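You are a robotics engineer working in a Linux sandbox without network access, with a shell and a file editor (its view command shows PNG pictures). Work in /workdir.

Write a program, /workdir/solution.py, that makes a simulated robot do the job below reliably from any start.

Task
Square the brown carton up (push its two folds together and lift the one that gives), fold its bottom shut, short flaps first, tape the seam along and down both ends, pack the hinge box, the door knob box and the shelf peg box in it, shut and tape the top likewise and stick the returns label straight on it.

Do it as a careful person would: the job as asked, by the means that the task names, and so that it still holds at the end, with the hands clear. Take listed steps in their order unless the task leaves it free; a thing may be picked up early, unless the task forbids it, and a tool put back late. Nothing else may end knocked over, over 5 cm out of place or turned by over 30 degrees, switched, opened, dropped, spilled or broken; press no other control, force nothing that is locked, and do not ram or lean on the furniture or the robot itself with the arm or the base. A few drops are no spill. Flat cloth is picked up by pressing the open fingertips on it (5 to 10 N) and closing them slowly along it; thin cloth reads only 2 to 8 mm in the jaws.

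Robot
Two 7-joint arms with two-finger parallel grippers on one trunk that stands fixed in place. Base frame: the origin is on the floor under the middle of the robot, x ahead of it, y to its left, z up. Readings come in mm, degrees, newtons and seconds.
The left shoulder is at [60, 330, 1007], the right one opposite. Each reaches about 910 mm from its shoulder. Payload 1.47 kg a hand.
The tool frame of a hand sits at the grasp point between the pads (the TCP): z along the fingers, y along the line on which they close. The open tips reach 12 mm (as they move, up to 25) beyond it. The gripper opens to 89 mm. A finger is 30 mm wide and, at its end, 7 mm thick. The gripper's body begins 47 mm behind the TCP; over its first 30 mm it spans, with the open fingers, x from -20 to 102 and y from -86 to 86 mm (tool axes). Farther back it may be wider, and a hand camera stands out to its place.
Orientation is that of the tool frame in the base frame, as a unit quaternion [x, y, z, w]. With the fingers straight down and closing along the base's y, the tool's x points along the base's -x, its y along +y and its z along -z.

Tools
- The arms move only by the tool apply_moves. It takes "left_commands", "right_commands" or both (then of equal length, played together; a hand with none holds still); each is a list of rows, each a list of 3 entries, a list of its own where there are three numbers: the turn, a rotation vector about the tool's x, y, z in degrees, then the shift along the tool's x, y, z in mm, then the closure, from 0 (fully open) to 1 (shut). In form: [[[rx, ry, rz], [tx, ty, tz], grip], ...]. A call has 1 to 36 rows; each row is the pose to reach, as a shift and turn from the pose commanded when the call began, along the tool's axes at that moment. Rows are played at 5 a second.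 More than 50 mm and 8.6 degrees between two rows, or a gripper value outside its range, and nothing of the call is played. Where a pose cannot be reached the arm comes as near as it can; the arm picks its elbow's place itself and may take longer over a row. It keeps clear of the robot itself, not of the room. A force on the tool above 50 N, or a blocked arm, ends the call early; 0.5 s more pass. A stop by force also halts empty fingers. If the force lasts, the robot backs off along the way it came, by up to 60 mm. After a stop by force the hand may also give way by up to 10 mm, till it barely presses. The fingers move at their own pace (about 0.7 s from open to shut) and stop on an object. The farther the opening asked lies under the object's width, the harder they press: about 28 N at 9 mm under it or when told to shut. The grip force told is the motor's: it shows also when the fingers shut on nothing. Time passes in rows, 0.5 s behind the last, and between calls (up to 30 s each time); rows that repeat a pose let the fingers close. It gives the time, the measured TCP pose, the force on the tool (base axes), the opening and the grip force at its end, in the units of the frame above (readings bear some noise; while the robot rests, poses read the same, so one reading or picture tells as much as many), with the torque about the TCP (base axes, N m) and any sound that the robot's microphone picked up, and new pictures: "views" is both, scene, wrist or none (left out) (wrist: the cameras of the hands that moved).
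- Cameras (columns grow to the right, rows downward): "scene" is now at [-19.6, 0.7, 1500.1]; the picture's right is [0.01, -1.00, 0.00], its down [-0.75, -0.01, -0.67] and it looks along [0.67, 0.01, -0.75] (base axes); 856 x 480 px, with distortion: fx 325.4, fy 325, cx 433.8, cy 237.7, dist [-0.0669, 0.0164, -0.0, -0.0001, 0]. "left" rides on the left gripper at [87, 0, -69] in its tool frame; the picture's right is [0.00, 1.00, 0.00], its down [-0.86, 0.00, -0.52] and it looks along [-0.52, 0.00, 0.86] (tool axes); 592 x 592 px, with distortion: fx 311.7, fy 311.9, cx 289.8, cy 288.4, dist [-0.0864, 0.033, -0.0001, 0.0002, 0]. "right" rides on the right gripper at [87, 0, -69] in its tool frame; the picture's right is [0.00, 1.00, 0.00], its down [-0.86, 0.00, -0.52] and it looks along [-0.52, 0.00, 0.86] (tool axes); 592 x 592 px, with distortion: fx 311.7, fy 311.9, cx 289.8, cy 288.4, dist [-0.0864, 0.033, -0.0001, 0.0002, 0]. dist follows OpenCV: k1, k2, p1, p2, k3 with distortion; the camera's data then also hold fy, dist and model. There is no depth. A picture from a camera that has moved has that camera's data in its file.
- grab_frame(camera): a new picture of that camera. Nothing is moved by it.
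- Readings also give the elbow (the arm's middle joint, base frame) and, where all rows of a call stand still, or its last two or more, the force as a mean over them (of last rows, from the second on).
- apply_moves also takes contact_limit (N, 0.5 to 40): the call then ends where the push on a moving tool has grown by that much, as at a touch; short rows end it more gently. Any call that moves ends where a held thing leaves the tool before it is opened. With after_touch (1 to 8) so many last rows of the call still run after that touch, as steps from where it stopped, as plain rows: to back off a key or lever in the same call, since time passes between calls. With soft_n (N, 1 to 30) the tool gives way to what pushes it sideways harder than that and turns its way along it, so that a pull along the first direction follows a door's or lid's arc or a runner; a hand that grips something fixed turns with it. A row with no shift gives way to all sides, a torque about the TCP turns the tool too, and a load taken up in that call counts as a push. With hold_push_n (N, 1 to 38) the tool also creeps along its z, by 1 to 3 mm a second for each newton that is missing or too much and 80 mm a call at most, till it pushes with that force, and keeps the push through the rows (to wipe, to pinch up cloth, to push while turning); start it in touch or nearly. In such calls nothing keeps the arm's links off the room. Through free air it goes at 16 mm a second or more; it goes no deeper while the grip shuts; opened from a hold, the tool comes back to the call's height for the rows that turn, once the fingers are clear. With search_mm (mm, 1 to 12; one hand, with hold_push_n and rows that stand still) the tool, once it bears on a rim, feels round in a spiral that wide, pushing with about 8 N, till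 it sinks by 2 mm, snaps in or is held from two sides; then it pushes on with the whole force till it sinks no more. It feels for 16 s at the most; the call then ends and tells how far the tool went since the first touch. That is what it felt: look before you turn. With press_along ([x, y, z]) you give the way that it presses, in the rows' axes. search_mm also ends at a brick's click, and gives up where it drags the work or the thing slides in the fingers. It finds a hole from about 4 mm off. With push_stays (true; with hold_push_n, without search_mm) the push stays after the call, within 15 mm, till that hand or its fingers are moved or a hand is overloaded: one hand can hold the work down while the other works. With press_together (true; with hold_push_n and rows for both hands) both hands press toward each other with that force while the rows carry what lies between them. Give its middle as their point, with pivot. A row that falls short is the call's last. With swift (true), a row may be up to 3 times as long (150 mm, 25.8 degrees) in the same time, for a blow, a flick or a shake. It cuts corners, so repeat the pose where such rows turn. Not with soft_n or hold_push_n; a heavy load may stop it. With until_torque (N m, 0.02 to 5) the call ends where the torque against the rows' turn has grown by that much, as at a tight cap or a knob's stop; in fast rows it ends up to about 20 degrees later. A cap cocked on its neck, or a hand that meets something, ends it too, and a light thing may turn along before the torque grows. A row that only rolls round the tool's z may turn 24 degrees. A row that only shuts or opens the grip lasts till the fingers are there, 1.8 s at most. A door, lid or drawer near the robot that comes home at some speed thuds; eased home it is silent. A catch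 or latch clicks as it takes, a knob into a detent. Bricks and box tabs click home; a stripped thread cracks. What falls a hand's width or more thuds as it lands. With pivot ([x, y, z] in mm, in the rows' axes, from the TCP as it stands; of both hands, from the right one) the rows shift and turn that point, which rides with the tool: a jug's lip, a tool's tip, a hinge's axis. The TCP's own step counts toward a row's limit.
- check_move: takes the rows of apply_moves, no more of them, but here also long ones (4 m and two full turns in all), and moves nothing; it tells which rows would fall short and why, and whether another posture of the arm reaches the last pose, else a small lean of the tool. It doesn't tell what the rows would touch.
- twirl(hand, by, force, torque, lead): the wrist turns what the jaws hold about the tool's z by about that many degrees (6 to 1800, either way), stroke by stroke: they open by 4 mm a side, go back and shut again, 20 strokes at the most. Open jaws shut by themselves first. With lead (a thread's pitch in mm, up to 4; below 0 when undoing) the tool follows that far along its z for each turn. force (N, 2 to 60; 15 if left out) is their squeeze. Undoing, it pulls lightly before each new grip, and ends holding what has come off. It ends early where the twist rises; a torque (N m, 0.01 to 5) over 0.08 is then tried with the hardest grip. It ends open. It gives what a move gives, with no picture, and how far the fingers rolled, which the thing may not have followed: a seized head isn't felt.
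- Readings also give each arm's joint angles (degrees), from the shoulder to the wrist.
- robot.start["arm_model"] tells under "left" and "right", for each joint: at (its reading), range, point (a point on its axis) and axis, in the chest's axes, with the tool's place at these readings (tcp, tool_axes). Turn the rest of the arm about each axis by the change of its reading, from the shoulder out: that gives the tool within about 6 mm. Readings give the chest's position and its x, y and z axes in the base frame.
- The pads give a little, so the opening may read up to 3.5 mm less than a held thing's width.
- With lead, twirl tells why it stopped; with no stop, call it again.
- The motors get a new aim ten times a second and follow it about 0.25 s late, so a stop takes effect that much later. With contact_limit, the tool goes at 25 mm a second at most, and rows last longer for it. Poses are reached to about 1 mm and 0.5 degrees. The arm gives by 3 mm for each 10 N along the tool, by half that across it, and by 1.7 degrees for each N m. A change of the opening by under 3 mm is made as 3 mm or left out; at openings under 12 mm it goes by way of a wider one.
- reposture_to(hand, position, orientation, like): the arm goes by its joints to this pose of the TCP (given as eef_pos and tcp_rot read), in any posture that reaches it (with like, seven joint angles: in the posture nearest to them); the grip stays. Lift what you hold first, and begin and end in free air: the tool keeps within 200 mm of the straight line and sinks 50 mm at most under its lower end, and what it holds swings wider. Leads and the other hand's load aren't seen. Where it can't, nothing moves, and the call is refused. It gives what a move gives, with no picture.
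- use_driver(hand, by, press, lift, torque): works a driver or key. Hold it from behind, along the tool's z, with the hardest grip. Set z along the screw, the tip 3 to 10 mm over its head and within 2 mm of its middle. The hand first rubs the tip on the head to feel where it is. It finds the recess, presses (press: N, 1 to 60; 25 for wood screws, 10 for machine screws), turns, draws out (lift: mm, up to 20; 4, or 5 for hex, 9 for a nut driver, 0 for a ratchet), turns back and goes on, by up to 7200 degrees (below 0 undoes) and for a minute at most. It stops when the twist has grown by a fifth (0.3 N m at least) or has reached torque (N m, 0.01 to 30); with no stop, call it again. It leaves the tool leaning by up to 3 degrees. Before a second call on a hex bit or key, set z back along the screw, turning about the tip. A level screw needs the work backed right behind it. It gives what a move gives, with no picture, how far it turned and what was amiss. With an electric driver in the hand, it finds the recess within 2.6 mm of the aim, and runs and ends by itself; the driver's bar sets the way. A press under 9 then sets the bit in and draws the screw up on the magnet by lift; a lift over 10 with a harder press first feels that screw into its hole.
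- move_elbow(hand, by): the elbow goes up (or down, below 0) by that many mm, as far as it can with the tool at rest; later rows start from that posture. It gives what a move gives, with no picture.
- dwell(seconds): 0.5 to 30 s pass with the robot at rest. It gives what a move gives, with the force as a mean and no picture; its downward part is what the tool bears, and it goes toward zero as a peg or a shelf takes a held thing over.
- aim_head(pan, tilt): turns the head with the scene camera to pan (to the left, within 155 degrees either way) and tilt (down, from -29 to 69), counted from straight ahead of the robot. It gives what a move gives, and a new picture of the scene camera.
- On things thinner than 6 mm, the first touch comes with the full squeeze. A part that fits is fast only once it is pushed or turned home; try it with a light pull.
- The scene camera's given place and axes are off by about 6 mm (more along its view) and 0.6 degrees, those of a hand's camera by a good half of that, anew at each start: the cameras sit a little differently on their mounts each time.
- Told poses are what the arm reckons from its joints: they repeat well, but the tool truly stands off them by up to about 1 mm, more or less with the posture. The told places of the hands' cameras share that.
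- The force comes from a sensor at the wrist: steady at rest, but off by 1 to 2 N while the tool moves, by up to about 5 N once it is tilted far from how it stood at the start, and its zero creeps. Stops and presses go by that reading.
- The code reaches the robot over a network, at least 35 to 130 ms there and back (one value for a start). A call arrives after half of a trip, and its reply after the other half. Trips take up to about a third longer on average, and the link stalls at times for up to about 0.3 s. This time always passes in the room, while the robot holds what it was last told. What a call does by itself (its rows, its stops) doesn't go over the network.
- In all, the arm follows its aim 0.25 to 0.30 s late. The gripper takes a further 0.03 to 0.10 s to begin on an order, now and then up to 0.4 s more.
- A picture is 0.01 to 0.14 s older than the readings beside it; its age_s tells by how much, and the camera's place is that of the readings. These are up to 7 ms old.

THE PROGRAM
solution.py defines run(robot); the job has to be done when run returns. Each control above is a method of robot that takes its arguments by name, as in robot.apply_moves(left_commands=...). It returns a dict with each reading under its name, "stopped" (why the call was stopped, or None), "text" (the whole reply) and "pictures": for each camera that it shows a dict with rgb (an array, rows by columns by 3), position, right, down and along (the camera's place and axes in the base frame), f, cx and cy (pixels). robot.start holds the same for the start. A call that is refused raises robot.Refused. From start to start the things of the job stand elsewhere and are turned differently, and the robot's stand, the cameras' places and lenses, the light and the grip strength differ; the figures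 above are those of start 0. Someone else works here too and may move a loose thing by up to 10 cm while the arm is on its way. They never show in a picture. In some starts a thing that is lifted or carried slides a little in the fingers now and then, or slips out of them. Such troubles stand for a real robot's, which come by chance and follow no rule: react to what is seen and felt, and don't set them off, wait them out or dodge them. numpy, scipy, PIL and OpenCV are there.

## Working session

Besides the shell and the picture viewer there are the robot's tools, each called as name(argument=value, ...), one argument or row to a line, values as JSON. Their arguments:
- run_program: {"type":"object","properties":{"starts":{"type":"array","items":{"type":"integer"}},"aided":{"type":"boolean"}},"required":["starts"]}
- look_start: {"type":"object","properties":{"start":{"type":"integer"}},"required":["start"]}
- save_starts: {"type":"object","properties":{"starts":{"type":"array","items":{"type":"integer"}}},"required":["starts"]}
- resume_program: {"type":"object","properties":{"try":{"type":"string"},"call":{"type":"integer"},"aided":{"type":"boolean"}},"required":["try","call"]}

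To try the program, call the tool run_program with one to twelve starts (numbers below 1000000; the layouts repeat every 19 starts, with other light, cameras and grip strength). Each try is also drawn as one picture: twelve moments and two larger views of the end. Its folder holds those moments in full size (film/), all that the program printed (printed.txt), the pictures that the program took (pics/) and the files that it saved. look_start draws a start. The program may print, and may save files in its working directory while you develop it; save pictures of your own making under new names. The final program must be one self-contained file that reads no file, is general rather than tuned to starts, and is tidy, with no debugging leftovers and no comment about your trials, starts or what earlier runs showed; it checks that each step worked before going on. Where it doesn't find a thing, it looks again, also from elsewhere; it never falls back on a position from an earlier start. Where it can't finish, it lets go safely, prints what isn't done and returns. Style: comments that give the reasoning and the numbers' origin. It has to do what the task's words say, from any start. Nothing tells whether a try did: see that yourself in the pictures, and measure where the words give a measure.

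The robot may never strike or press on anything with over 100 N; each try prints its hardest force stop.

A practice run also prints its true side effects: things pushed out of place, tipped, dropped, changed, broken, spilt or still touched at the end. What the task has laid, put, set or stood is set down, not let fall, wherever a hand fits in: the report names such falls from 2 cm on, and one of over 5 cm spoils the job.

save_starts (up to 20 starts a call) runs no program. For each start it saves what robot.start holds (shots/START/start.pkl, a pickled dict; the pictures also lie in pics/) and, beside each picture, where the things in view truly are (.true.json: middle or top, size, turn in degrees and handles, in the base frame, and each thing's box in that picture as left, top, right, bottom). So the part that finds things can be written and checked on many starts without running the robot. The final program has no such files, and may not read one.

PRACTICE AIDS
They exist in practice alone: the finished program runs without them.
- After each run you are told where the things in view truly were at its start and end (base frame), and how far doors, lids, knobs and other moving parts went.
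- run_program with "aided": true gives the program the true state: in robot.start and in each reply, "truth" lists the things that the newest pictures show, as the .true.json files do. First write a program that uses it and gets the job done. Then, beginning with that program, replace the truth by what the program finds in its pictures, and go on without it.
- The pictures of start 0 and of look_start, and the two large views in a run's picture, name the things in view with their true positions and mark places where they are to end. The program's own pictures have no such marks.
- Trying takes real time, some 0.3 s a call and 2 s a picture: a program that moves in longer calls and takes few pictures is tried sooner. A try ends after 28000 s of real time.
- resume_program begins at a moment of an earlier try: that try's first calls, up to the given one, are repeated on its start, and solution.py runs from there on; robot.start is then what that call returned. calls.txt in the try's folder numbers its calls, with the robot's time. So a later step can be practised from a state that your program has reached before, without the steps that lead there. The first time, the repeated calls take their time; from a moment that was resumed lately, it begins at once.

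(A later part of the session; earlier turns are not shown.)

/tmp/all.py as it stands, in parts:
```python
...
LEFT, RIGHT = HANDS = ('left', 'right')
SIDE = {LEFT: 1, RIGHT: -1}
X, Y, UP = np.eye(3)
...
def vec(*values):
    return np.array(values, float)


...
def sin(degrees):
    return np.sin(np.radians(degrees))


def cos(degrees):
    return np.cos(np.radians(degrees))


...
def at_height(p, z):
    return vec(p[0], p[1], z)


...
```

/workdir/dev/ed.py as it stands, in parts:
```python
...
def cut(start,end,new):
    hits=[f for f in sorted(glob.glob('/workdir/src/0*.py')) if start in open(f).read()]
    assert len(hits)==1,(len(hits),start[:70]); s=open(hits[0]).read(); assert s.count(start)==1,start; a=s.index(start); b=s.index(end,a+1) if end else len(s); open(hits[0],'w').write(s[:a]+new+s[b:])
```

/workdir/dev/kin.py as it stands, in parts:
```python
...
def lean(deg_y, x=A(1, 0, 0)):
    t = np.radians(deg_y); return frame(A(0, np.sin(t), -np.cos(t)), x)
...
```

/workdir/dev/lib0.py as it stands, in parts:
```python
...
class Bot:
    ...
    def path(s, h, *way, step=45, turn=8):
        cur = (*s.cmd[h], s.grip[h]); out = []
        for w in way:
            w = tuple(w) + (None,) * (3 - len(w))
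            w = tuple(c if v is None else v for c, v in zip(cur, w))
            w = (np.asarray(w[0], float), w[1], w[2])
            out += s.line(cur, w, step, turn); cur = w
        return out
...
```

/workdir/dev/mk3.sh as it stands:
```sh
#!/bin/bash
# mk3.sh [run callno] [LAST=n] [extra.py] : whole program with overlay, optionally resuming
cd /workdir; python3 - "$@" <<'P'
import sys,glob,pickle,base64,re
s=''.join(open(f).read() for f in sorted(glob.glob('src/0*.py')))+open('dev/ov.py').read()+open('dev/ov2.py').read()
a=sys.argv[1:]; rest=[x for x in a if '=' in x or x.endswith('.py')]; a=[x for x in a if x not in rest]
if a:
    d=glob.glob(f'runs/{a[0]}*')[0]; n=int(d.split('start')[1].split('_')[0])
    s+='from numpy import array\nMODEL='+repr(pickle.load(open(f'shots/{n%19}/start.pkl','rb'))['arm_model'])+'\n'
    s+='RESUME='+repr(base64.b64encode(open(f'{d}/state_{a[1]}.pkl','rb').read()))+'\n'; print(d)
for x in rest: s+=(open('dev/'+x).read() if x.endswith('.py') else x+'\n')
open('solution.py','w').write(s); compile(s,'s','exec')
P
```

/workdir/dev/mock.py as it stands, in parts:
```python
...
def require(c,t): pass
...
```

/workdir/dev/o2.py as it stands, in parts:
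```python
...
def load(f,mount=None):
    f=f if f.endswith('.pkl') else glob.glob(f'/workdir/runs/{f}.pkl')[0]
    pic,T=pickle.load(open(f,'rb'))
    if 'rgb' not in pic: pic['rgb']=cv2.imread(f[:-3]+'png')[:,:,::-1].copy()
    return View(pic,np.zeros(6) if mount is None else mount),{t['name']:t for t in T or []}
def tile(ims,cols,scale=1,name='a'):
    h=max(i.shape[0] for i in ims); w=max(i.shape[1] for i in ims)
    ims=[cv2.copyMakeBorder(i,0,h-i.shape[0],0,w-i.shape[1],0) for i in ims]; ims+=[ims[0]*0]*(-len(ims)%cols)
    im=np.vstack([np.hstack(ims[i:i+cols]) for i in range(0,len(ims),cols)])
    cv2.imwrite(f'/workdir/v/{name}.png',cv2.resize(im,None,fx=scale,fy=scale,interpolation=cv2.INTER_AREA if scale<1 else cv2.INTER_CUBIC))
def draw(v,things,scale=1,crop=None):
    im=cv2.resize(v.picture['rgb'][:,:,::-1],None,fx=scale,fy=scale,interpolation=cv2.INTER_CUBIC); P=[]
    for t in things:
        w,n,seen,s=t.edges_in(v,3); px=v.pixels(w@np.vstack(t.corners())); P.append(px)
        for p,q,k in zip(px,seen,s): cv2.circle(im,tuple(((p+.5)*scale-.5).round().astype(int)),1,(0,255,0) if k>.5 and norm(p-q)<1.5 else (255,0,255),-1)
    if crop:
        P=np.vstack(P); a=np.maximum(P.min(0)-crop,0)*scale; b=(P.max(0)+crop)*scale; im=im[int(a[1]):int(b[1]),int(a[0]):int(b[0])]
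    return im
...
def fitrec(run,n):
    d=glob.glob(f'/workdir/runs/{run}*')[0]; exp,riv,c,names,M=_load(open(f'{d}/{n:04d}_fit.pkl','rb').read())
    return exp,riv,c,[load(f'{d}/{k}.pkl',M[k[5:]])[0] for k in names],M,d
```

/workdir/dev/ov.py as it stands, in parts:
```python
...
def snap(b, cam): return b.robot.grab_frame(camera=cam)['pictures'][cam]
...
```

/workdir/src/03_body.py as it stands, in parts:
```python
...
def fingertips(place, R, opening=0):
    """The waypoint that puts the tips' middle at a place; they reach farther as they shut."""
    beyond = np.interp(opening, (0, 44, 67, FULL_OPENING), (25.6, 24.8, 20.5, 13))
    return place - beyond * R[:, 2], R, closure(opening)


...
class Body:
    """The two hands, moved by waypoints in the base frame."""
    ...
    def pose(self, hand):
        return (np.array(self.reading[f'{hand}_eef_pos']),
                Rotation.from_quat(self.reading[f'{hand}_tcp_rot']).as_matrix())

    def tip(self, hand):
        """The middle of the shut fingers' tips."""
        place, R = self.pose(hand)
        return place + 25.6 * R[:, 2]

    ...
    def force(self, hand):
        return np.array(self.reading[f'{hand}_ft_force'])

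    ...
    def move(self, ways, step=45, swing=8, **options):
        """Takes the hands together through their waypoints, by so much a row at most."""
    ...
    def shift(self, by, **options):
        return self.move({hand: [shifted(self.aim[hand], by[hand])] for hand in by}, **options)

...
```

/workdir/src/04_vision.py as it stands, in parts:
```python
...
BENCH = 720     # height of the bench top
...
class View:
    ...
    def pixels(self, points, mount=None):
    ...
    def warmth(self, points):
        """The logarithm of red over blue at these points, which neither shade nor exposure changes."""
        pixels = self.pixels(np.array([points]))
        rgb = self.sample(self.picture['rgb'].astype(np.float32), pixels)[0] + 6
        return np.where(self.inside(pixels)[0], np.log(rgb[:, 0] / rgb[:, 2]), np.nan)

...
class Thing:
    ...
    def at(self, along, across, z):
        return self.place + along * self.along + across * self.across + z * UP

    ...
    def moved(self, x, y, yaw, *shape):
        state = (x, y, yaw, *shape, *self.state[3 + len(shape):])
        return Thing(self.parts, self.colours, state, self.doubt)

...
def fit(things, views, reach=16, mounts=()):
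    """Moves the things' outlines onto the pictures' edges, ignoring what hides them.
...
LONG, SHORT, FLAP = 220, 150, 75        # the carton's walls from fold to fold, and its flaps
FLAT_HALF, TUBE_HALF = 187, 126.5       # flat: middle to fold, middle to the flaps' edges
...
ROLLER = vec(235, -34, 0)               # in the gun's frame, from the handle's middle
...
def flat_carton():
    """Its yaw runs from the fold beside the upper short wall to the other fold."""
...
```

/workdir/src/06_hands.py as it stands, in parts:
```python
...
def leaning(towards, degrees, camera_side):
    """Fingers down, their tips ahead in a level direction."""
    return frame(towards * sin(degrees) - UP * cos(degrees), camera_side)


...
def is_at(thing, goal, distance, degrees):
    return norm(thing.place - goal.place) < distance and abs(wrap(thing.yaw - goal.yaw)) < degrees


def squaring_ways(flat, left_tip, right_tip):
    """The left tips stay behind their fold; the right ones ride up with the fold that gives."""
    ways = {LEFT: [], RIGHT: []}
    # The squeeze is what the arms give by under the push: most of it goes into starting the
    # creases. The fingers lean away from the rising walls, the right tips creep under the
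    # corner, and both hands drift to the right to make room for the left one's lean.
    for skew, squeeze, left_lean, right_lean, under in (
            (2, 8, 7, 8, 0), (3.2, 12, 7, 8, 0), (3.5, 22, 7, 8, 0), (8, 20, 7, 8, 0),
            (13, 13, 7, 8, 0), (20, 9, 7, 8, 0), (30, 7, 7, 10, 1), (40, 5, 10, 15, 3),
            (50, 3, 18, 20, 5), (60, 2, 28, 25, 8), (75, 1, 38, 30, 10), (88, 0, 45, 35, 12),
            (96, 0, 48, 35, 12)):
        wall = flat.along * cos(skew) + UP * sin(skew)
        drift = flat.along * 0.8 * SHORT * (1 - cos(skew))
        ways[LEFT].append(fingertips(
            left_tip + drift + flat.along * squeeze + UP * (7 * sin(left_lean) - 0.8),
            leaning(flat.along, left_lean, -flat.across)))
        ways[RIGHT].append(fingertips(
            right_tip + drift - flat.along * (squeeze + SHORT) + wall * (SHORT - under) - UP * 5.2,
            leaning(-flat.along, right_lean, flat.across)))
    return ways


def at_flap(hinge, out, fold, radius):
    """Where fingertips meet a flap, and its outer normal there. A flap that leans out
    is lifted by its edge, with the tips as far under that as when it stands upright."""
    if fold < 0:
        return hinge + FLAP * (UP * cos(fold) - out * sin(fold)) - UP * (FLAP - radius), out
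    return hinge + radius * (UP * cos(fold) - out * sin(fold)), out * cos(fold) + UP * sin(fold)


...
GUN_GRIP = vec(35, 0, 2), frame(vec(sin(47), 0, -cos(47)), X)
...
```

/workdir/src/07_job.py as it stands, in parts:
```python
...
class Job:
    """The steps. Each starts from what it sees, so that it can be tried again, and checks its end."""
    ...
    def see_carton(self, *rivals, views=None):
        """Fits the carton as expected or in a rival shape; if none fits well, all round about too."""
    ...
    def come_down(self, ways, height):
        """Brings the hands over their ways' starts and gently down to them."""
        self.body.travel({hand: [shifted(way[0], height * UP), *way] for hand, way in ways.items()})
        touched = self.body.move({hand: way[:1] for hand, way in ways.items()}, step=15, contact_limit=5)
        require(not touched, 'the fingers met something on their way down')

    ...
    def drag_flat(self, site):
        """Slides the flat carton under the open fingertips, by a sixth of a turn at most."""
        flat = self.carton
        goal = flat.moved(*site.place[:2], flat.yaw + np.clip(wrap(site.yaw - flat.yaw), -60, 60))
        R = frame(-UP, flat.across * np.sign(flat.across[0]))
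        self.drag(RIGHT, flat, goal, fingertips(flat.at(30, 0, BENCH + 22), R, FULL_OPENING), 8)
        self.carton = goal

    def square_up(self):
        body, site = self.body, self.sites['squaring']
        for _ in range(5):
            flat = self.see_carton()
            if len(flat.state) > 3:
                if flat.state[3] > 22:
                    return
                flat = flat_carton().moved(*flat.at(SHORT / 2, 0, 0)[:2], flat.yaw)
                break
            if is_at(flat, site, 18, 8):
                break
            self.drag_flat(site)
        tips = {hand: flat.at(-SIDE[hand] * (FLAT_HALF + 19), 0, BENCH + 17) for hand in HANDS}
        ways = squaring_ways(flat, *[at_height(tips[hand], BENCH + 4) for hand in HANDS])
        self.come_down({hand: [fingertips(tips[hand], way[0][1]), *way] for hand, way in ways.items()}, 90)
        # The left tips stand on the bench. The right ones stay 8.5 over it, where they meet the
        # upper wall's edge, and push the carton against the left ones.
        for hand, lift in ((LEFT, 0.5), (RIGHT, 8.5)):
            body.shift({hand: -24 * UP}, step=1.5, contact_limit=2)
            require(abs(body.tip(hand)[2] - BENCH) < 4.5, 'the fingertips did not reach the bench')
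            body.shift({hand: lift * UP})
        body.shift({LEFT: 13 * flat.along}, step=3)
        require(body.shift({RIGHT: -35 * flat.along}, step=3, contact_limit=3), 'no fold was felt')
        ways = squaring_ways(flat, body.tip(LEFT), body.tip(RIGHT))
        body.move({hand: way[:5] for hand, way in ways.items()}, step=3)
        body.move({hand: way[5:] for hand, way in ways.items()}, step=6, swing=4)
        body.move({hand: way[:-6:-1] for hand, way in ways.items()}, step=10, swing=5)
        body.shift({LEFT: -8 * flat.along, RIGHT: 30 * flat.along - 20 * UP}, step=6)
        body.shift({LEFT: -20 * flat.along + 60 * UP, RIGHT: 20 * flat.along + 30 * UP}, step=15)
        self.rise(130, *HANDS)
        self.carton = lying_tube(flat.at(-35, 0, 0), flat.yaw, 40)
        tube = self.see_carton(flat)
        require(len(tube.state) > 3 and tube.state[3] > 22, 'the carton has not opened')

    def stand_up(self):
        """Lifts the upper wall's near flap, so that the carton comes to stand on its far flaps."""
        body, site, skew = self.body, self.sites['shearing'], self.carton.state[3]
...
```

View /workdir/v/a.png

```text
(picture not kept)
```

```bash
cd /workdir && for s in 1 3 4 6 7 9 11 12; do echo "== $s"; grep -vE "xxxx|found" runs/063_start$s/log.txt | sed 's/  */ /g;s/\[ /[/g' | cut -c1-200; done
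```

```text
== 1
 sites [641 -250 -100] [605 -170 -80] [605 -170 -35] [590 -130 0]
[1] #15 [2] #34 drag #39 card [677. -297. -96.]->[641. -250. -100.]
[3] #85 [4] #104 [5] #117 [6] #129 [7] #152 [8] #250 see #272 m=0.71 [590 -129 0 92 100 85 87 90] d=1/-0 err [-0.3 3.1 -0.3] th=92 [0, ?, 0, 0] z=772 tilt=90
 trouble #272 [450. 150. 1128.] [450. -419. 1131.] Trouble in turning it over: the carton has not turned over
 stock #291 [575 -589 10]0.85 [562 168 -80]0.78 [545 72 -10]0.65 [670 207 -176]0.92
[8] #291 see #296 m=0.87 [592 -129 0 93 1 0 2 2] d=2/0 err [1.3 2.8 -0.2] th=92 [0, ?, 0, 0] z=772 tilt=90
[9] #296 [10] #318 [11] #342 drag #347 green [545. 72. -9.]->[545. 108. -9.]
[12] #384 drag #389 red [671. 207. -177.]->[647. 255. -177.]
[13] #427 [14] #440 [15] #465 press #534+3 r went 6.8
 see #558 m=0.78 [605 -173 -39 93 78 80 87 89] d=1/-1 err [2.7 0.6 -0.8] th=92 [90, 90, 90, 90] z=772 tilt=90
 trouble #563 [450. 150. 1130.] [661. -345. 908.] Trouble in shutting and taping the top: no tape is seen down the far end
 stock #586 [577 -591 10]0.85
[16] #689 [17] #711 The carton is packed, taped and labelled.
end wall 2046
== 3
 sites [659 -287 -88] [641 -146 -80] [641 -170 -35] [626 -82 0]
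[1] #15 [2] #53 [3] #80 [4] #103 [5] #116 [6] #134 [7] #162 see #185 m=0.61 [651 -168 -31 88 94 103 93 91] d=10/7 err [-0.2 0.1 0.1] th=88 [91, 90, 90, 88] z=846 tilt=90
 STOP #198 stopped in row 7 (right hand): the held thing left the tool; the
 trouble #198 [583. -119. 932.] [705. -634. 798.] Trouble in shutting and taping the bottom: the right hand lost what it carried
 STOP #200 stopped in row 1 (right hand): the held thing left the tool; the
 stock #218 [673 -652 18]0.87 [695 209 -160]0.64 [632 298 -83]0.56 [814 165 -157]0.91
[7] #218 see #223 m=0.55 [649 -164 -32 86 80 84 96 88] d=5/-1 err [1. 1.7 -0.5] th=87 [91, 89, 53, 52] z=846 tilt=90
 trouble #311 [450. 150. 1130.] [730. -322. 984.] Trouble in shutting and taping the bottom: no tape is seen down the far end
 stock #336 [671 -634 9]0.87 [696 209 -160]0.65 [633 298 -83]0.54 [814 165 -157]0.91
[7] #336 STOP #387 stopped in row 2 (left hand): the held thing left the tool; the 
 trouble #435 [450. 150. 1130.] [733. -321. 984.] Trouble in shutting and taping the bottom: no tape is seen down the far end
 stock #460 [671 -635 9]0.87 [695 210 -160]0.64 [633 299 -83]0.54 [814 165 -157]0.89
[7] #460 STOP #515 stopped in row 2 (left hand): the held thing left the tool; the 
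[8] #566 [9] #588 [10] #610 again #621 blue m=0.36 [697.3 210. -161.2] moved 2
[11] #634 [12] #658 [13] #684 [14] #696 [15] #721 hops #722+1 l [13 -25 -3 129 44 55 148] -> [-44 -30 49 110 31 78 159] strain 11.0
[16] #811 [17] #829 The carton is packed, taped and labelled.
end wall 2358
== 4
 sites [651 -82 -76] [605 -170 -60] [605 -170 -35] [590 -130 0]
[1] #19 [2] #42 [3] #73 [4] #96 [5] #113 [6] #125 [7] #149 see #172 m=0.51 [607 -168 -33 87 97 96 84 91] d=3/3 err [-1.3 0.2 -0.3] th=88 [90, 92, 90, 88] z=846 tilt=90
[16] #501 [17] #519 see #524 m=0.81 [609 -170 -39 94 86 79 83 88] d=2/0 err [2.4 0.5 -0.8] th=92 [90, 90, ?, 90] z=772 tilt=90
The carton is packed, taped and labelled.
end wall 1525
== 6
 sites [578 -179 -94] [605 -158 -80] [605 -170 -35] [590 -130 0]
[1] #19 STOP #33 stopped in row 7 (left hand): the held thing left the tool; the 
 trouble #33 [477. 213. 782.] [450. -421. 1129.] Trouble in clearing room for the carton: the left hand lost what it carried
 stock #52 [522 -538 10]0.85 [478 210 -69]0.59 [574 127 -176]0.78 [590 293 -188]0.88
[1] #52 [2] #52 [3] #81 [4] #98 [5] #111 [6] #123 [7] #146 gun end #225 slid [-3.4 1.5 4.5 0.3 -0.7 0.6]
 trouble #243 [450. 150. 1130.] [688. -324. 981.] Trouble in shutting and taping the bottom: no tape is seen down the near end
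 stock #268 [523 -544 11]0.84 [478 209 -69]0.66 [574 127 -176]0.69 [590 293 -188]0.86
[7] #268 see #290 m=0.54 [607 -169 -30 86 96 95 92 92] d=5/-3 err [0.9 2. -0.1] th=87 [90, 90, 90, 90] z=846 tilt=90
 STOP #320 stopped in row 2 (left hand): the held thing left the tool; the 
 gun end #349 slid [3.4 1.1 2.9 3.6 -0.1 3. ]
 STOP #353 stopped in row 1 (right hand): the held thing left the tool; the
 trouble #353 [449. 148. 1131.] [555. -539. 793.] Trouble in shutting and taping the bottom: the right hand lost what it carried
 stock #376 [516 -548 3]0.81 [478 210 -69]0.62 [574 127 -176]0.71 [590 293 -188]0.83
[7] #376 see #398 m=0.53 [608 -170 -29 85 95 95 95 86] d=6/-3 err [0.2 1.7 0.4] th=87 [90, 90, 90, 90] z=846 tilt=90
 STOP #423 stopped in row 2 (left hand): the held thing left the tool; the 
 STOP #723 stopped in row 3 (right hand): the force on the tool passed its 
 trouble #723 [450. 150. 1130.] [679. -342. 819.] Trouble in shutting and taping the top: stopped in row 3 (right hand): the force on the tool passed its limit at 50 N (the readings are from after the
 stock #746 [525 -546 7]0.83
[16] #843 [17] #861 The carton is packed, taped and labelled.
end wall 2556
== 7
 sites [651 -207 -64] [605 -170 -80] [605 -170 -35] [590 -130 0]
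[1] #15 [2] #36 see #64 m=0.73 [672 -248 -66 3] d=82/-0 err [-1.8 1.6 0.1] th=nan z=722 tilt=0
 trouble #64 [450. 150. 1130.] [450. -420. 1128.] Trouble in squaring the carton up: the carton has not opened
 stock #87 [575 -600 0]0.80 [600 198 -172]0.78 [640 76 -42]0.72 [503 157 -89]0.77
[2] #87 [3] #113 hops #114+4 l [61 -39 -43 136 28 38 -158] -> [-18 -29 41 136 -78 24 30] strain 6.7
 see #132 m=0.71 [629 -87 -83 45 3 -2 3 -2] d=18/-3 err [3.4 1.1 -0.6] th=44 [0, 0, 0, 0] z=846 tilt=90
[4] #132 [5] #145 [6] #161 [7] #189 [8] #289 see #311 m=0.78 [593 -130 1 91 84 84 89 89] d=3/1 err [2.3 2.4 0.8] th=93 [0, ?, 0, 0] z=772 tilt=90
 trouble #311 [450. 150. 1129.] [451. -419. 1130.] Trouble in turning it over: the carton has not turned over
 stock #330 [576 -603 -1]0.82 [600 198 -172]0.77 [641 76 -42]0.58 [503 157 -89]0.76
[8] #330 see #335 m=0.87 [591 -130 0 93 0 1 1 1] d=2/-1 err [0.7 2.4 -0.1] th=93 [0, ?, 0, 0] z=772 tilt=90
[9] #335 [10] #357 [11] #381 drag #386 green [642. 76. -40.]->[594. 88. -40.]
[16] #580 [17] #598 The carton is packed, taped and labelled.
end wall 1671
== 9
 sites [661 -253 -94] [605 -170 -80] [593 -170 -35] [602 -118 0]
[1] #19 [2] #19 [3] #56 [4] #73 [5] #86 [6] #99 [7] #127 see #148 m=0.67 [605 -171 -29 86 96 88 92 87] d=9/6 err [-1.3 1.7 0.7] th=87 [90, 92, 90, 87] z=846 tilt=90
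[8] #229 [9] #251 [10] #273 [11] #301 [12] #325 again #333 red m=0.49 [626.3 250.2 -102.6] moved 59
[13] #356 [14] #368 [15] #392 [16] #492 trouble #503 [729. 55. 814.] [642. -340. 909.] Trouble in sticking the label on: the label is not between the fingers
 stock #524 [623 -592 10]0.86
[16] #524 [17] #545 The carton is packed, taped and labelled.
end wall 1546
== 11
 sites [554 -293 -88] [605 -170 -80] [605 -182 -35] [590 -130 0]
[1] #15 [2] #76 [3] #107 [4] #126 [5] #139 [6] #157 [7] #188 [8] #287 see #309 m=0.63 [590 -126 0 90 82 86 93 87] d=4/0 err [1.7 5.7 0. ] th=92 [0, ?, 0, 0] z=772 tilt=90
 trouble #309 [450. 150. 1128.] [450. -420. 1129.] Trouble in turning it over: the carton has not turned over
 stock #328 [525 -637 11]0.82 [461 59 -102]0.49 [587 149 -177]0.75 [698 169 -148]0.84
[8] #328 see #333 m=0.81 [589 -128 0 93 6 1 1 1] d=1/-0 err [0.9 4.6 -0.3] th=92 [0, ?, 0, 0] z=772 tilt=90
[9] #333 [10] #355 [11] #380 [12] #406 [13] #432 [14] #444 [15] #465 hops #496+4 r [91 50 -141 122 72 79 -67] -> [124 37 -152 128 55 48 87] strain 9.4
[16] #554 [17] #572 The carton is packed, taped and labelled.
end wall 1640
== 12
 sites [591 -212 -88] [605 -170 -80] [605 -170 -35] [590 -130 0]
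[1] #19 [2] #19 drag #24 card [627. -224. -88.]->[591. -212. -88.]
[3] #62 [4] #79 [5] #92 [6] #105 [7] #129 press #201+9 r went 20.7
 gun end #216 slid [-1.2 0.8 11. 4.1 0.2 7. ]
 see #227 m=0.68 [611 -168 -31 91 88 83 56 55] d=1/2 err [2. 0.9 -0.7] th=91 [90, 89, 53, 51] z=846 tilt=90
 trouble #227 [450. 150. 1130.] [455. -419. 1131.] Trouble in shutting and taping the bottom: the flaps have sprung open
 stock #246 [580 -543 11]0.87 [648 110 -74]0.60 [534 207 -29]0.71 [677 302 -71]0.65
[7] #246 press #310+3 r went 6.8
[8] #337 [9] #359 [10] #381 drag #386 blue [647. 112. -74.]->[623. 124. -74.]
 again #404 blue m=0.68 [629.6 120.2 -73.6] moved 7
 again #410 blue m=0.35 [627.4 124.6 -73.4] moved 2
[11] #423 [12] #447 [13] #471 [14] #483 [15] #507 again #532 red m=0.64 [587.4 -549.9 12.2] moved 10
 STOP #541 stopped in row 7 (right hand): the held thing left the tool; the
 trouble #541 [545. -117. 857.] [621. -542. 798.] Trouble in shutting and taping the top: the right hand lost what it carried
 stock #564 [583 -550 12]0.85
[15] #564 STOP #596 stopped in row 8 (right hand): the held thing left the tool; the
 #596 heard: thud
 trouble #596 [544. -118. 856.] [614. -546. 998.] Trouble in shutting and taping the top: the right hand lost what it carried
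 STOP #598 stopped in row 1 (right hand): the held thing left the tool; the
 stock #620 [634 -586 20]0.85
[16] #713 [17] #731 The carton is packed, taped and labelled.
end wall 2090
```

```bash
cd /workdir && cat dev/o2.py && cat dev/ed.py && ls runs/063_start1/02[6-9]* | tr '\n' ' '
```

```text
import pickle,glob,time,sys
for f in sorted(glob.glob('/workdir/src/0*.py')): exec(open(f).read())
np.set_printoptions(precision=1, suppress=True, linewidth=200)
START=pickle.load(open('/workdir/shots/0/start.pkl','rb')); ARM={h:Arm(START,h) for h in HANDS}
def load(f,mount=None):
    f=f if f.endswith('.pkl') else glob.glob(f'/workdir/runs/{f}.pkl')[0]
    pic,T=pickle.load(open(f,'rb'))
    if 'rgb' not in pic: pic['rgb']=cv2.imread(f[:-3]+'png')[:,:,::-1].copy()
    return View(pic,np.zeros(6) if mount is None else mount),{t['name']:t for t in T or []}
def tile(ims,cols,scale=1,name='a'):
    h=max(i.shape[0] for i in ims); w=max(i.shape[1] for i in ims)
    ims=[cv2.copyMakeBorder(i,0,h-i.shape[0],0,w-i.shape[1],0) for i in ims]; ims+=[ims[0]*0]*(-len(ims)%cols)
    im=np.vstack([np.hstack(ims[i:i+cols]) for i in range(0,len(ims),cols)])
    cv2.imwrite(f'/workdir/v/{name}.png',cv2.resize(im,None,fx=scale,fy=scale,interpolation=cv2.INTER_AREA if scale<1 else cv2.INTER_CUBIC))
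def draw(v,things,scale=1,crop=None):
    im=cv2.resize(v.picture['rgb'][:,:,::-1],None,fx=scale,fy=scale,interpolation=cv2.INTER_CUBIC); P=[]
    for t in things:
        w,n,seen,s=t.edges_in(v,3); px=v.pixels(w@np.vstack(t.corners())); P.append(px)
        for p,q,k in zip(px,seen,s): cv2.circle(im,tuple(((p+.5)*scale-.5).round().astype(int)),1,(0,255,0) if k>.5 and norm(p-q)<1.5 else (255,0,255),-1)
    if crop:
        P=np.vstack(P); a=np.maximum(P.min(0)-crop,0)*scale; b=(P.max(0)+crop)*scale; im=im[int(a[1]):int(b[1]),int(a[0]):int(b[0])]
    return im
def true_things(T):
    o={}; t=T['brown carton']; o['flat']=flat_carton().moved(*(vec(*t['centre'])+75*heading(t['yaw']))[:2],t['yaw'])
    t=T['returns label']; o['label']=label_sheet(FEEDER_TOP).moved(*t['centre'][:2],wrap(t['yaw']+90,180))
    t=T.get('red tape gun',{'handles':[[0,0]],'yaw':0}); o['gun']=tape_gun().moved(*t['handles'][0][:2],t['yaw'])
    for n in BOXES: t=T[n]; o[n]=small_box(n).moved(*t['centre'][:2],t['yaw'])
    return o
def survey_set(s,names):
    M={k:np.zeros(6) for k in 'LRS'}; V={}; T={}
    for n in ('L0','L1','L2','R0','R1','R2','S'):
        v,t=load(f'02[45]_start{s}/{n}',M[n[0]]); T.update(t)
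        if n in names: V[n]=v
    return M,V,T
import io,marshal,types
_s=open('/workdir/dev/ov2.py').read(); exec(_s[:_s.index('def true_carton')])
def fitrec(run,n):
    d=glob.glob(f'/workdir/runs/{run}*')[0]; exp,riv,c,names,M=_load(open(f'{d}/{n:04d}_fit.pkl','rb').read())
    return exp,riv,c,[load(f'{d}/{k}.pkl',M[k[5:]])[0] for k in names],M,d
import glob
def sub(old,new,count=1):
    hits=[f for f in sorted(glob.glob('/workdir/src/0*.py')) if old in open(f).read()]
    assert len(hits)==1,(len(hits),old[:70]); s=open(hits[0]).read(); assert count==0 or s.count(old)==count,(s.count(old),old[:70]); open(hits[0],'w').write(s.replace(old,new))
def cut(start,end,new):
    hits=[f for f in sorted(glob.glob('/workdir/src/0*.py')) if start in open(f).read()]
    assert len(hits)==1,(len(hits),start[:70]); s=open(hits[0]).read(); assert s.count(start)==1,start; a=s.index(start); b=s.index(end,a+1) if end else len(s); open(hits[0],'w').write(s[:a]+new+s[b:])
runs/063_start1/0270_left.pkl runs/063_start1/0270_left.png runs/063_start1/0271_right.pkl runs/063_start1/0271_right.png runs/063_start1/0272_fit.pkl runs/063_start1/0272_scene.pkl runs/063_start1/0272_scene.png runs/063_start1/0273_scene.pkl runs/063_start1/0273_scene.png runs/063_start1/0281_left.pkl runs/063_start1/0281_left.png runs/063_start1/0282_right.pkl runs/063_start1/0282_right.png runs/063_start1/0284_left.pkl runs/063_start1/0284_left.png runs/063_start1/0285_right.pkl runs/063_start1/0285_right.png runs/063_start1/0287_left.pkl runs/063_start1/0287_left.png runs/063_start1/0288_right.pkl runs/063_start1/0288_right.png runs/063_start1/0291_scene.pkl runs/063_start1/0291_scene.png runs/063_start1/0294_left.pkl runs/063_start1/0294_left.png runs/063_start1/0295_right.pkl runs/063_start1/0295_right.png runs/063_start1/0296_fit.pkl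 runs/063_start1/0296_scene.pkl runs/063_start1/0296_scene.png 
```

```bash
cd /workdir && cat > /tmp/t.py <<'E'
exec(open('/workdir/dev/o2.py').read())
ims=[]
for run,n in (('063_start1',272),('063_start7',311),('063_start11',309)):
    exp,riv,c,views,M,d=fitrec(run,n)
    fs=[s.moved(*s.state) for s in (exp,*riv)]
    for f in fs:
        print(run,f.state.round(),end=' -> '); fit([f],views,24); print(f.state.round(),round(f.match,2))
    if n==272:
        for f in fs: ims+=[draw(v,[f],1.3,20) for v in views]
tile(ims,3)
E
python3 /tmp/t.py
```

```text
Traceback (most recent call last):
  File "/tmp/t.py", line 4, in <module>
    exp,riv,c,views,M,d=fitrec(run,n)
                        ~~~~~~^^^^^^^
  File "<string>", line 38, in fitrec
FileNotFoundError: [Errno 2] No such file or directory: '/workdir/runs/063_start15/0272_fit.pkl'
```

View /workdir/v/a.png

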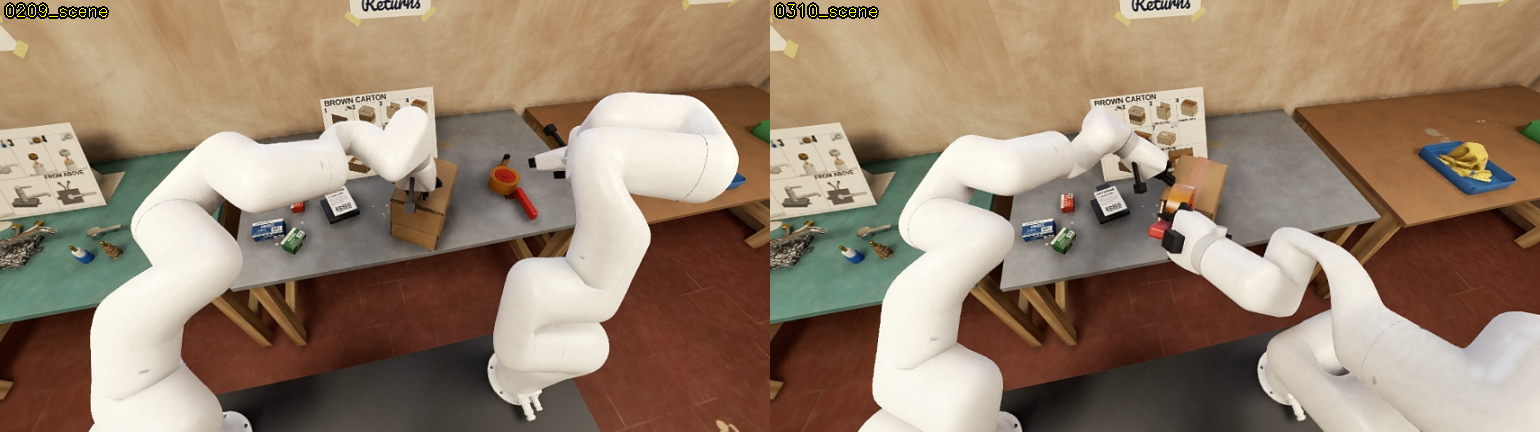

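```bash
cd /workdir && sed -i "s|d=glob.glob(f'/workdir/runs/{run}\*')\[0\]; exp|d=sorted(glob.glob(f'/workdir/runs/{run}*'))[0]; exp|" dev/o2.py && sed -i "s|d=glob.glob(f'runs/{a\[0\]}\*')\[0\]|d=sorted(glob.glob(f'runs/{a[0]}*'))[0]|" dev/mk3.sh && python3 /tmp/t.py
```

```text
063_start1 [ 590. -130.    0.   90.    0.    0.    0.    0.] -> [ 590. -129.   -1.   93.    5.   -1.    3.    1.] 0.7
063_start1 [ 590. -130.    0.   88.   99.   85.   93.   87.] -> [ 590. -129.   -0.   92.  100.   85.   87.   90.] 0.71
063_start7 [ 590. -130.    0.   90.    0.    0.    0.    0.] -> [ 593. -129.   -0.   92.    1.   -0.    2.   -1.] 0.77
063_start7 [ 590. -130.    0.   86.   83.   85.   88.   85.] -> [ 593. -130.    1.   91.   84.   84.   89.   89.] 0.78
063_start11 [ 590. -130.    0.   90.    0.    0.    0.    0.] -> [ 586. -131.   -0.   93.    5.   -1.   -1.    4.] 0.57
063_start11 [ 590. -130.    0.   87.   76.   84.   89.   86.] -> [ 590. -126.    0.   90.   82.   86.   93.   87.] 0.63
```

View /workdir/v/a.png

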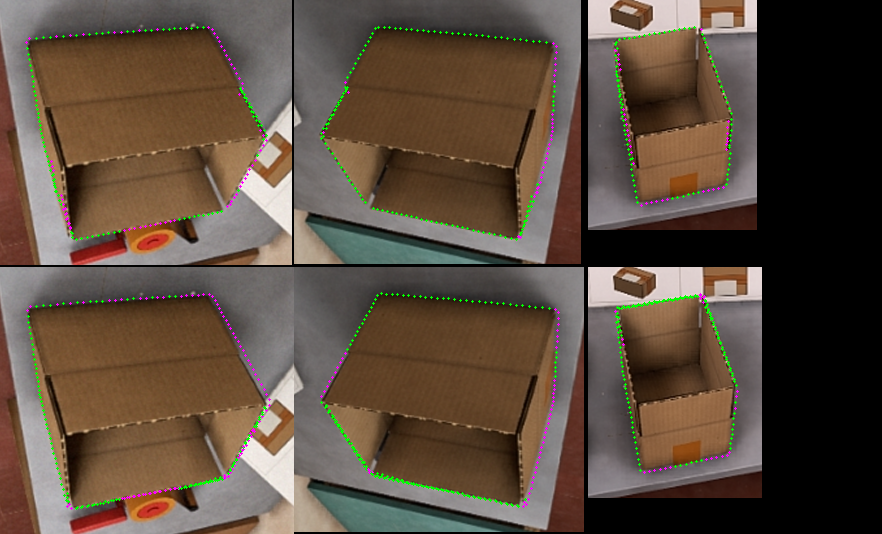

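```bash
cd /workdir && cat > /tmp/t.py <<'E'
exec(open('/workdir/dev/o2.py').read())
import os
def last(d,n,cam):
    return sorted(f for f in glob.glob(f'{d}/*_{cam}.pkl') if int(os.path.basename(f)[:4])<=n)[-1]
ims=[]
for run,n,top in (('063_start1',563,825),('063_start3',311,899),('063_start3',435,899),('063_start6',243,899)):
    d=sorted(glob.glob(f'/workdir/runs/{run}*'))[0]
    m=max(k for k in (int(os.path.basename(f)[:4]) for f in glob.glob(d+'/*_fit.pkl')) if k<=n)
    exp,riv,c,views,M,d=fitrec(run,m); v=load(last(d,n,'right'),M['right'])[0]
    for view,side in ((v,1),(views[2],-1)):
        strip=[c.at(side*114,0,top-z) for z in range(12,37,4)]
        print(run,n,side,[ (view.warmth(strip)-view.warmth(strip+45*s*c.across)).round(2).tolist() for s in (-1,1)])
        im=view.picture['rgb'][:,:,::-1].copy(); p=view.pixels(np.array(strip)); k=1 if side==1 else 3
        a=(p.mean(0)-150/k).clip(0).astype(int); im=cv2.resize(im[a[1]:a[1]+300//k,a[0]:a[0]+300//k],None,fx=k,fy=k,interpolation=cv2.INTER_CUBIC)
        for s in (-1,0,1):
            for q in view.pixels(strip+45*s*c.across): cv2.circle(im,tuple(((q-a)*k).astype(int)),1,(0,255,0),-1)
        ims.append(im)
tile(ims[0::2]+ims[1::2],4)
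E
python3 /tmp/t.py
```

```text
063_start1 563 1 [[0.4399999976158142, 0.27000001072883606, 0.25, 0.23000000417232513, -0.029999999329447746, 0.0, 0.029999999329447746], [0.4000000059604645, 0.23000000417232513, 0.20999999344348907, 0.20999999344348907, -0.05999999865889549, -0.019999999552965164, 0.019999999552965164]]
063_start1 563 -1 [[1.0700000524520874, 1.0700000524520874, 1.090000033378601, 1.090000033378601, 1.0800000429153442, 1.0299999713897705, 0.9700000286102295], [1.0299999713897705, 1.0700000524520874, 1.0700000524520874, 1.0499999523162842, 1.0499999523162842, 0.9800000190734863, 0.9399999976158142]]
063_start3 311 1 [[0.20999999344348907, 0.3499999940395355, 0.27000001072883606, 0.0, -0.14000000059604645, -0.07000000029802322, 0.07000000029802322], [0.25, 0.4000000059604645, 0.27000001072883606, 0.03999999910593033, -0.05000000074505806, -0.03999999910593033, 0.029999999329447746]]
063_start3 311 -1 [[1.2300000190734863, 1.2300000190734863, 1.25, 1.2699999809265137, 1.2100000381469727, 1.2799999713897705, 1.2899999618530273], [1.1699999570846558, 1.159999966621399, 1.1699999570846558, 1.190000057220459, 1.1299999952316284, 1.2000000476837158, 1.2000000476837158]]
063_start3 435 1 [[0.23999999463558197, 0.1599999964237213, 0.20999999344348907, 0.05999999865889549, -0.009999999776482582, -0.03999999910593033, 0.009999999776482582], [0.20000000298023224, 0.27000001072883606, 0.20000000298023224, 0.09000000357627869, -0.029999999329447746, 0.0, 0.0]]
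063_start3 435 -1 [[1.1799999475479126, 1.2100000381469727, 1.2200000286102295, 1.2100000381469727, 1.2300000190734863, 1.2200000286102295, 1.190000057220459], [1.1299999952316284, 1.1200000047683716, 1.1299999952316284, 1.1299999952316284, 1.149999976158142, 1.149999976158142, 1.1100000143051147]]
063_start6 243 1 [[0.27000001072883606, 0.30000001192092896, 0.20999999344348907, 0.23000000417232513, 0.1599999964237213, 0.1599999964237213, 0.1599999964237213], [0.2800000011920929, 0.2800000011920929, 0.20999999344348907, 0.25, 0.17000000178813934, 0.1899999976158142, 0.17000000178813934]]
063_start6 243 -1 [[0.05000000074505806, 0.05000000074505806, 0.03999999910593033, 0.029999999329447746, 0.009999999776482582, 0.019999999552965164, 0.029999999329447746], [-0.019999999552965164, -0.0, -0.029999999329447746, -0.03999999910593033, -0.05000000074505806, -0.05000000074505806, -0.03999999910593033]]
```

View /workdir/v/a.png

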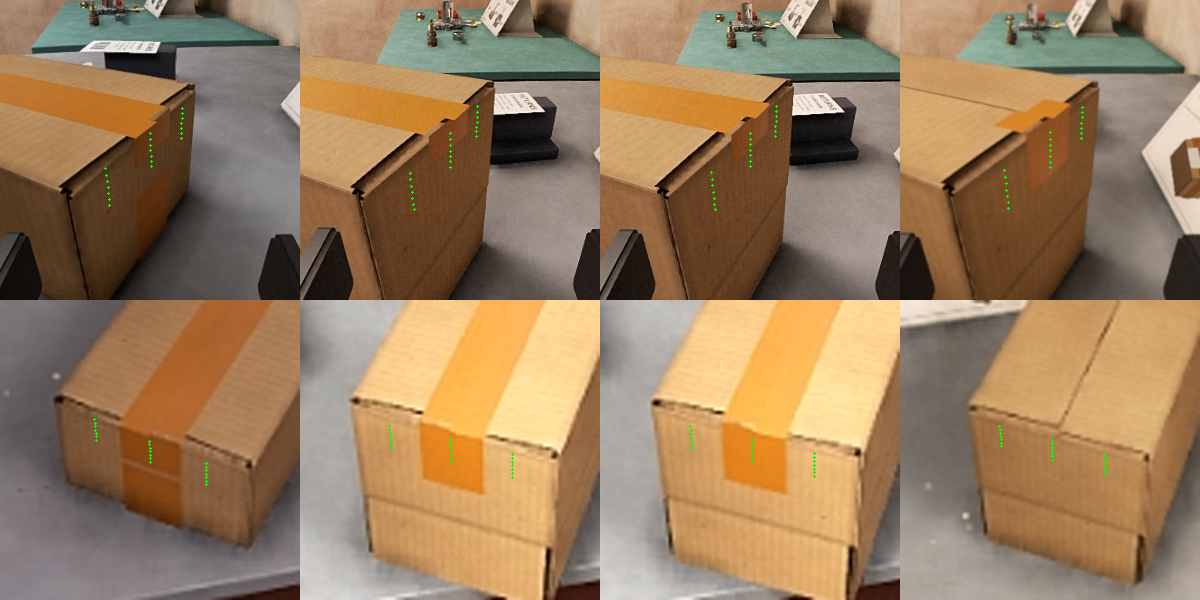

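```bash
cd /workdir && python3 - <<'E'
exec(open('/workdir/dev/ed.py').read())
cut('def squaring_ways(','def at_flap(','''def squaring_ways(flat, left_tip, right_tip, give=0.7):
    """The left tips stay behind their fold; the right ones ride up with the fold that gives.
    Each arm gives way by `give` mm for each newton of the push."""
    ways = {LEFT: [], RIGHT: []}
    # The creases start at 16 to 24 N and need less as the lever grows. The fingers lean away
    # from the rising walls, the right tips creep under the corner, and both hands drift to
    # the right to make room for the left one's lean.
    for skew, push, left_lean, right_lean, under in (
            (2.5, 29, 7, 8, 0), (4, 29, 7, 8, 0), (8, 26, 7, 8, 0), (13, 17, 7, 8, 0), (20, 12, 7, 8, 0),
            (30, 9, 7, 10, 0), (40, 7, 10, 15, 1), (50, 4, 18, 20, 3), (60, 3, 28, 25, 6),
            (75, 1, 38, 30, 8), (88, 0, 45, 35, 10), (96, 0, 48, 35, 10)):
        wall = flat.along * cos(skew) + UP * sin(skew)
        drift = flat.along * 0.8 * SHORT * (1 - cos(skew))
        ways[LEFT].append(fingertips(
            left_tip + drift + flat.along * push * give + UP * (7 * sin(left_lean) - 0.8),
            leaning(flat.along, left_lean, -flat.across)))
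        ways[RIGHT].append(fingertips(
            right_tip + drift - flat.along * (push * give + SHORT) + wall * (SHORT - under) - UP * 5.2,
            leaning(-flat.along, right_lean, flat.across)))
    return ways


''')
cut('    def square_up(self):','        body.move({hand: way[:-6:-1]','''    def square_up(self):
        body, site = self.body, self.sites['squaring']
        for _ in range(5):
            flat = self.see_carton()
            skew = flat.state[3] if len(flat.state) > 3 else 0
            if skew > 22:
                return
            if skew:        # an earlier try has left it all but flat
                flat = self.carton = flat_carton().moved(*flat.at(SHORT / 2, 0, 0)[:2], flat.yaw)
            if skew > 6 or is_at(flat, site, 18, 8):
                break
            self.drag_flat(site)
        tips = {hand: flat.at(-SIDE[hand] * (FLAT_HALF + 19), 0, BENCH + 17) for hand in HANDS}
        ways = squaring_ways(flat, *[at_height(tips[hand], BENCH + 4) for hand in HANDS])
        self.come_down({hand: [fingertips(tips[hand], way[0][1]), *way] for hand, way in ways.items()}, 90)
        # The left tips stand on the bench. The right ones stay 5 over it, where they meet the
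        # upper wall's whole edge, and push the carton against the left ones.
        for hand, lift in ((LEFT, 0.5), (RIGHT, 5)):
            body.shift({hand: -24 * UP}, step=1.5, contact_limit=2)
            require(abs(body.tip(hand)[2] - BENCH) < 4.5, 'the fingertips did not reach the bench')
            body.shift({hand: lift * UP})
        unloaded = body.force(RIGHT)

        def push():
            return (body.force(RIGHT) - unloaded) @ flat.along

        body.shift({LEFT: 13 * flat.along}, step=3)
        require(body.shift({RIGHT: -35 * flat.along}, step=3, contact_limit=3), 'no fold was felt')
        tips = body.tip(LEFT), body.tip(RIGHT)
        body.shift({hand: 15 * SIDE[hand] * flat.along for hand in HANDS}, step=3)
        require(push() > 8, 'the fingers slipped off the fold')
        ways = squaring_ways(flat, *tips, min(1, 15 / push()))
        body.move({hand: way[:4] for hand, way in ways.items()}, step=3)
        require(push() > 1.5, 'the fingers slipped off the fold')
        body.move({hand: way[4:] for hand, way in ways.items()}, step=6, swing=4)
''')
E
cat > dev/x_tp.py <<'E'

_mv = Body.move
def _mv2(b, ways, step=45, swing=8, **o):
    n = len(next(iter(ways.values())))
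    if list(ways) == [RIGHT] and RIGHT in b.load and n > 1 and step in (5, 6, 10, 15):
        J = JOB[0]; c = J.carton; top = J.rim + 2
        for i in range(n):
            _mv(b, {h: w[i:i + 1] for h, w in ways.items()}, step, swing, **o)
            b.robot.T = {}; snap(b, 'scene'); T = b.robot.T; g = T.get('red tape gun'); p, R = b.pose(RIGHT); s = ''
            ax = np.array([c.along, c.across, UP])
            if g:
                h, m = vec(*g['handles'][0]), vec(*g['centre']); d = ax @ (m - h)
                s = f"handle {ax @ (h - c.at(0, 0, top))} lean {np.degrees(np.arctan2(d[0], -d[2])):.1f} inhand {R.T @ (h - p)}{R.T @ (m - p)}"
            roller = lambda p, R: ax @ (p + R @ GUN_GRIP[1].T @ (ROLLER - GRIP[0][0]) - c.at(0, 0, top))
            print(f'  s{step}.{i} #{b.robot.n} aim {roller(*b.aim[RIGHT][:2])} at {roller(p, R)} F={ax @ b.force(RIGHT)} Fl={ax @ b.force(LEFT)}', s, T.get('brown carton', {}).get('centre'))
        return
    return _mv(b, ways, step, swing, **o)
Body.move = _mv2
JOB, GRIP = [], []
_tg3 = Job.take_gun
def _tg4(j):
    g = _tg3(j); JOB[:] = [j]; GRIP[:] = [g]; print('grip', g[0]); return g
Job.take_gun = _tg4
E
dev/mk3.sh 063_start3 218 LAST=8 ALLOW=0 x_tp.py
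```

```text
runs/063_start3
```

resume_program(
  try="063_start3",
  call=218,
  aided=true,
)

```text
start 3: the program ran to its end; ended at 600 s after 137 calls; force stops 0; side effects: none; picture: runs/066_start3/film.png
truly, at the start (base frame, mm): brown carton middle [660.0, -213.0, 722.0], turned -90.0 degrees; hinge box middle [632.0, 4.0, 738.0], turned -158.0 degrees; brown carton inside top [615.0, -213.0, 798.0], turned -90.0 degrees; door knob box middle [641.0, 107.0, 739.0], turned -49.0 degrees; shelf peg box middle [813.0, 167.0, 735.0], turned 23.0 degrees; returns label middle [840.0, 49.0, 795.0], turned -86.0 degrees; brown carton left bottom flap middle [575.0, -179.0, 728.0], turned to 0.0 degrees (shut 90.0, open 0.0); brown carton front bottom flap middle [571.0, -214.0, 722.0], turned to 0.0 degrees (shut 90.0, open 0.0); brown carton back bottom flap middle [572.0, -364.0, 731.0], turned to 0.0 degrees (shut 90.0, open 0.0); brown carton left wall middle [660.0, -178.0, 728.0], turned to 2.0 degrees (shut 90.0, open 0.0); brown carton back wall middle [661.0, -363.0, 731.0], turned to 178.0 degrees (shut 90.0, open 0.0)
truly, at the end (base frame, mm): brown carton middle [610.0, -229.0, 846.0], turned -29.0 degrees; hinge box middle [693.0, 209.0, 738.0], turned -159.0 degrees; brown carton inside top [647.0, -162.0, 891.0], turned -29.0 degrees; door knob box middle [631.0, 298.0, 739.0], turned -80.0 degrees; shelf peg box middle [813.0, 167.0, 735.0], turned 23.0 degrees; returns label middle [840.0, 49.0, 795.0], turned -86.0 degrees; brown carton right bottom flap middle [715.0, -198.0, 893.0], turned to 90.0 degrees (shut 90.0, open 0.0); brown carton right wall middle [748.0, -218.0, 846.0], turned to 87.4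 degrees (shut 90.0, open 0.0); brown carton front bottom flap middle [628.0, -196.0, 897.0], turned to 90.3 degrees (shut 90.0, open 0.0); brown carton back bottom flap middle [672.0, -132.0, 897.0], turned to 90.3 degrees (shut 90.0, open 0.0); brown carton right top flap middle [747.0, -218.0, 762.0], turned to 0.7 degrees (shut 90.0, open 0.0); brown carton left bottom flap middle [585.0, -129.0, 892.0], turned to 91.8 degrees (shut 90.0, open 0.0); brown carton back wall middle [691.0, -98.0, 846.0], turned to 92.6 degrees (shut 90.0, open 0.0); brown carton front top flap middle [610.0, -228.0, 758.0], turned to 1.1 degrees (shut 90.0, open 0.0); brown carton left wall middle [553.0, -108.0, 846.0], turned to 87.4 degrees (shut 90.0, open 0.0); brown carton back top flap middle [691.0, -98.0, 758.0], turned to -0.4 degrees (shut 90.0, open 0.0)
truly, parts that move: brown carton left bottom flap turns from 90 (shut) to 0 (open) degrees: 0 at the start, -0.5 to 168.7 on the way, 91.8 at the end; brown carton front bottom flap turns from 90 (shut) to 0 (open) degrees: 0 at the start, -0.8 to 90.4 on the way, 90.3 at the end; brown carton back bottom flap turns from 90 (shut) to 0 (open) degrees: 0 at the start, -7.6 to 90.3 on the way, 90.3 at the end; brown carton left wall turns from 90 (shut) to 0 (open) degrees: 2 at the start, 2 to 135 on the way, 87.4 at the end; brown carton back wall turns from 90 (shut) to 0 (open) degrees: 178 at the start, 45 to 178 on the way, 92.6 at the end; brown carton back top flap turns from 90 (shut) to 0 (open) degrees: 0 at the start, -2 to 2.1 on the way, -0.4 at the end; brown carton front top flap turns from 90 (shut) to 0 (open) degrees: 0 at the start, -0.4 to 3.6 on the way, 1.1 at the end; brown carton left top flap turns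 from 90 (shut) to 0 (open) degrees: 0 at the start, -1.3 to 0 on the way, -1.2 at the end
```

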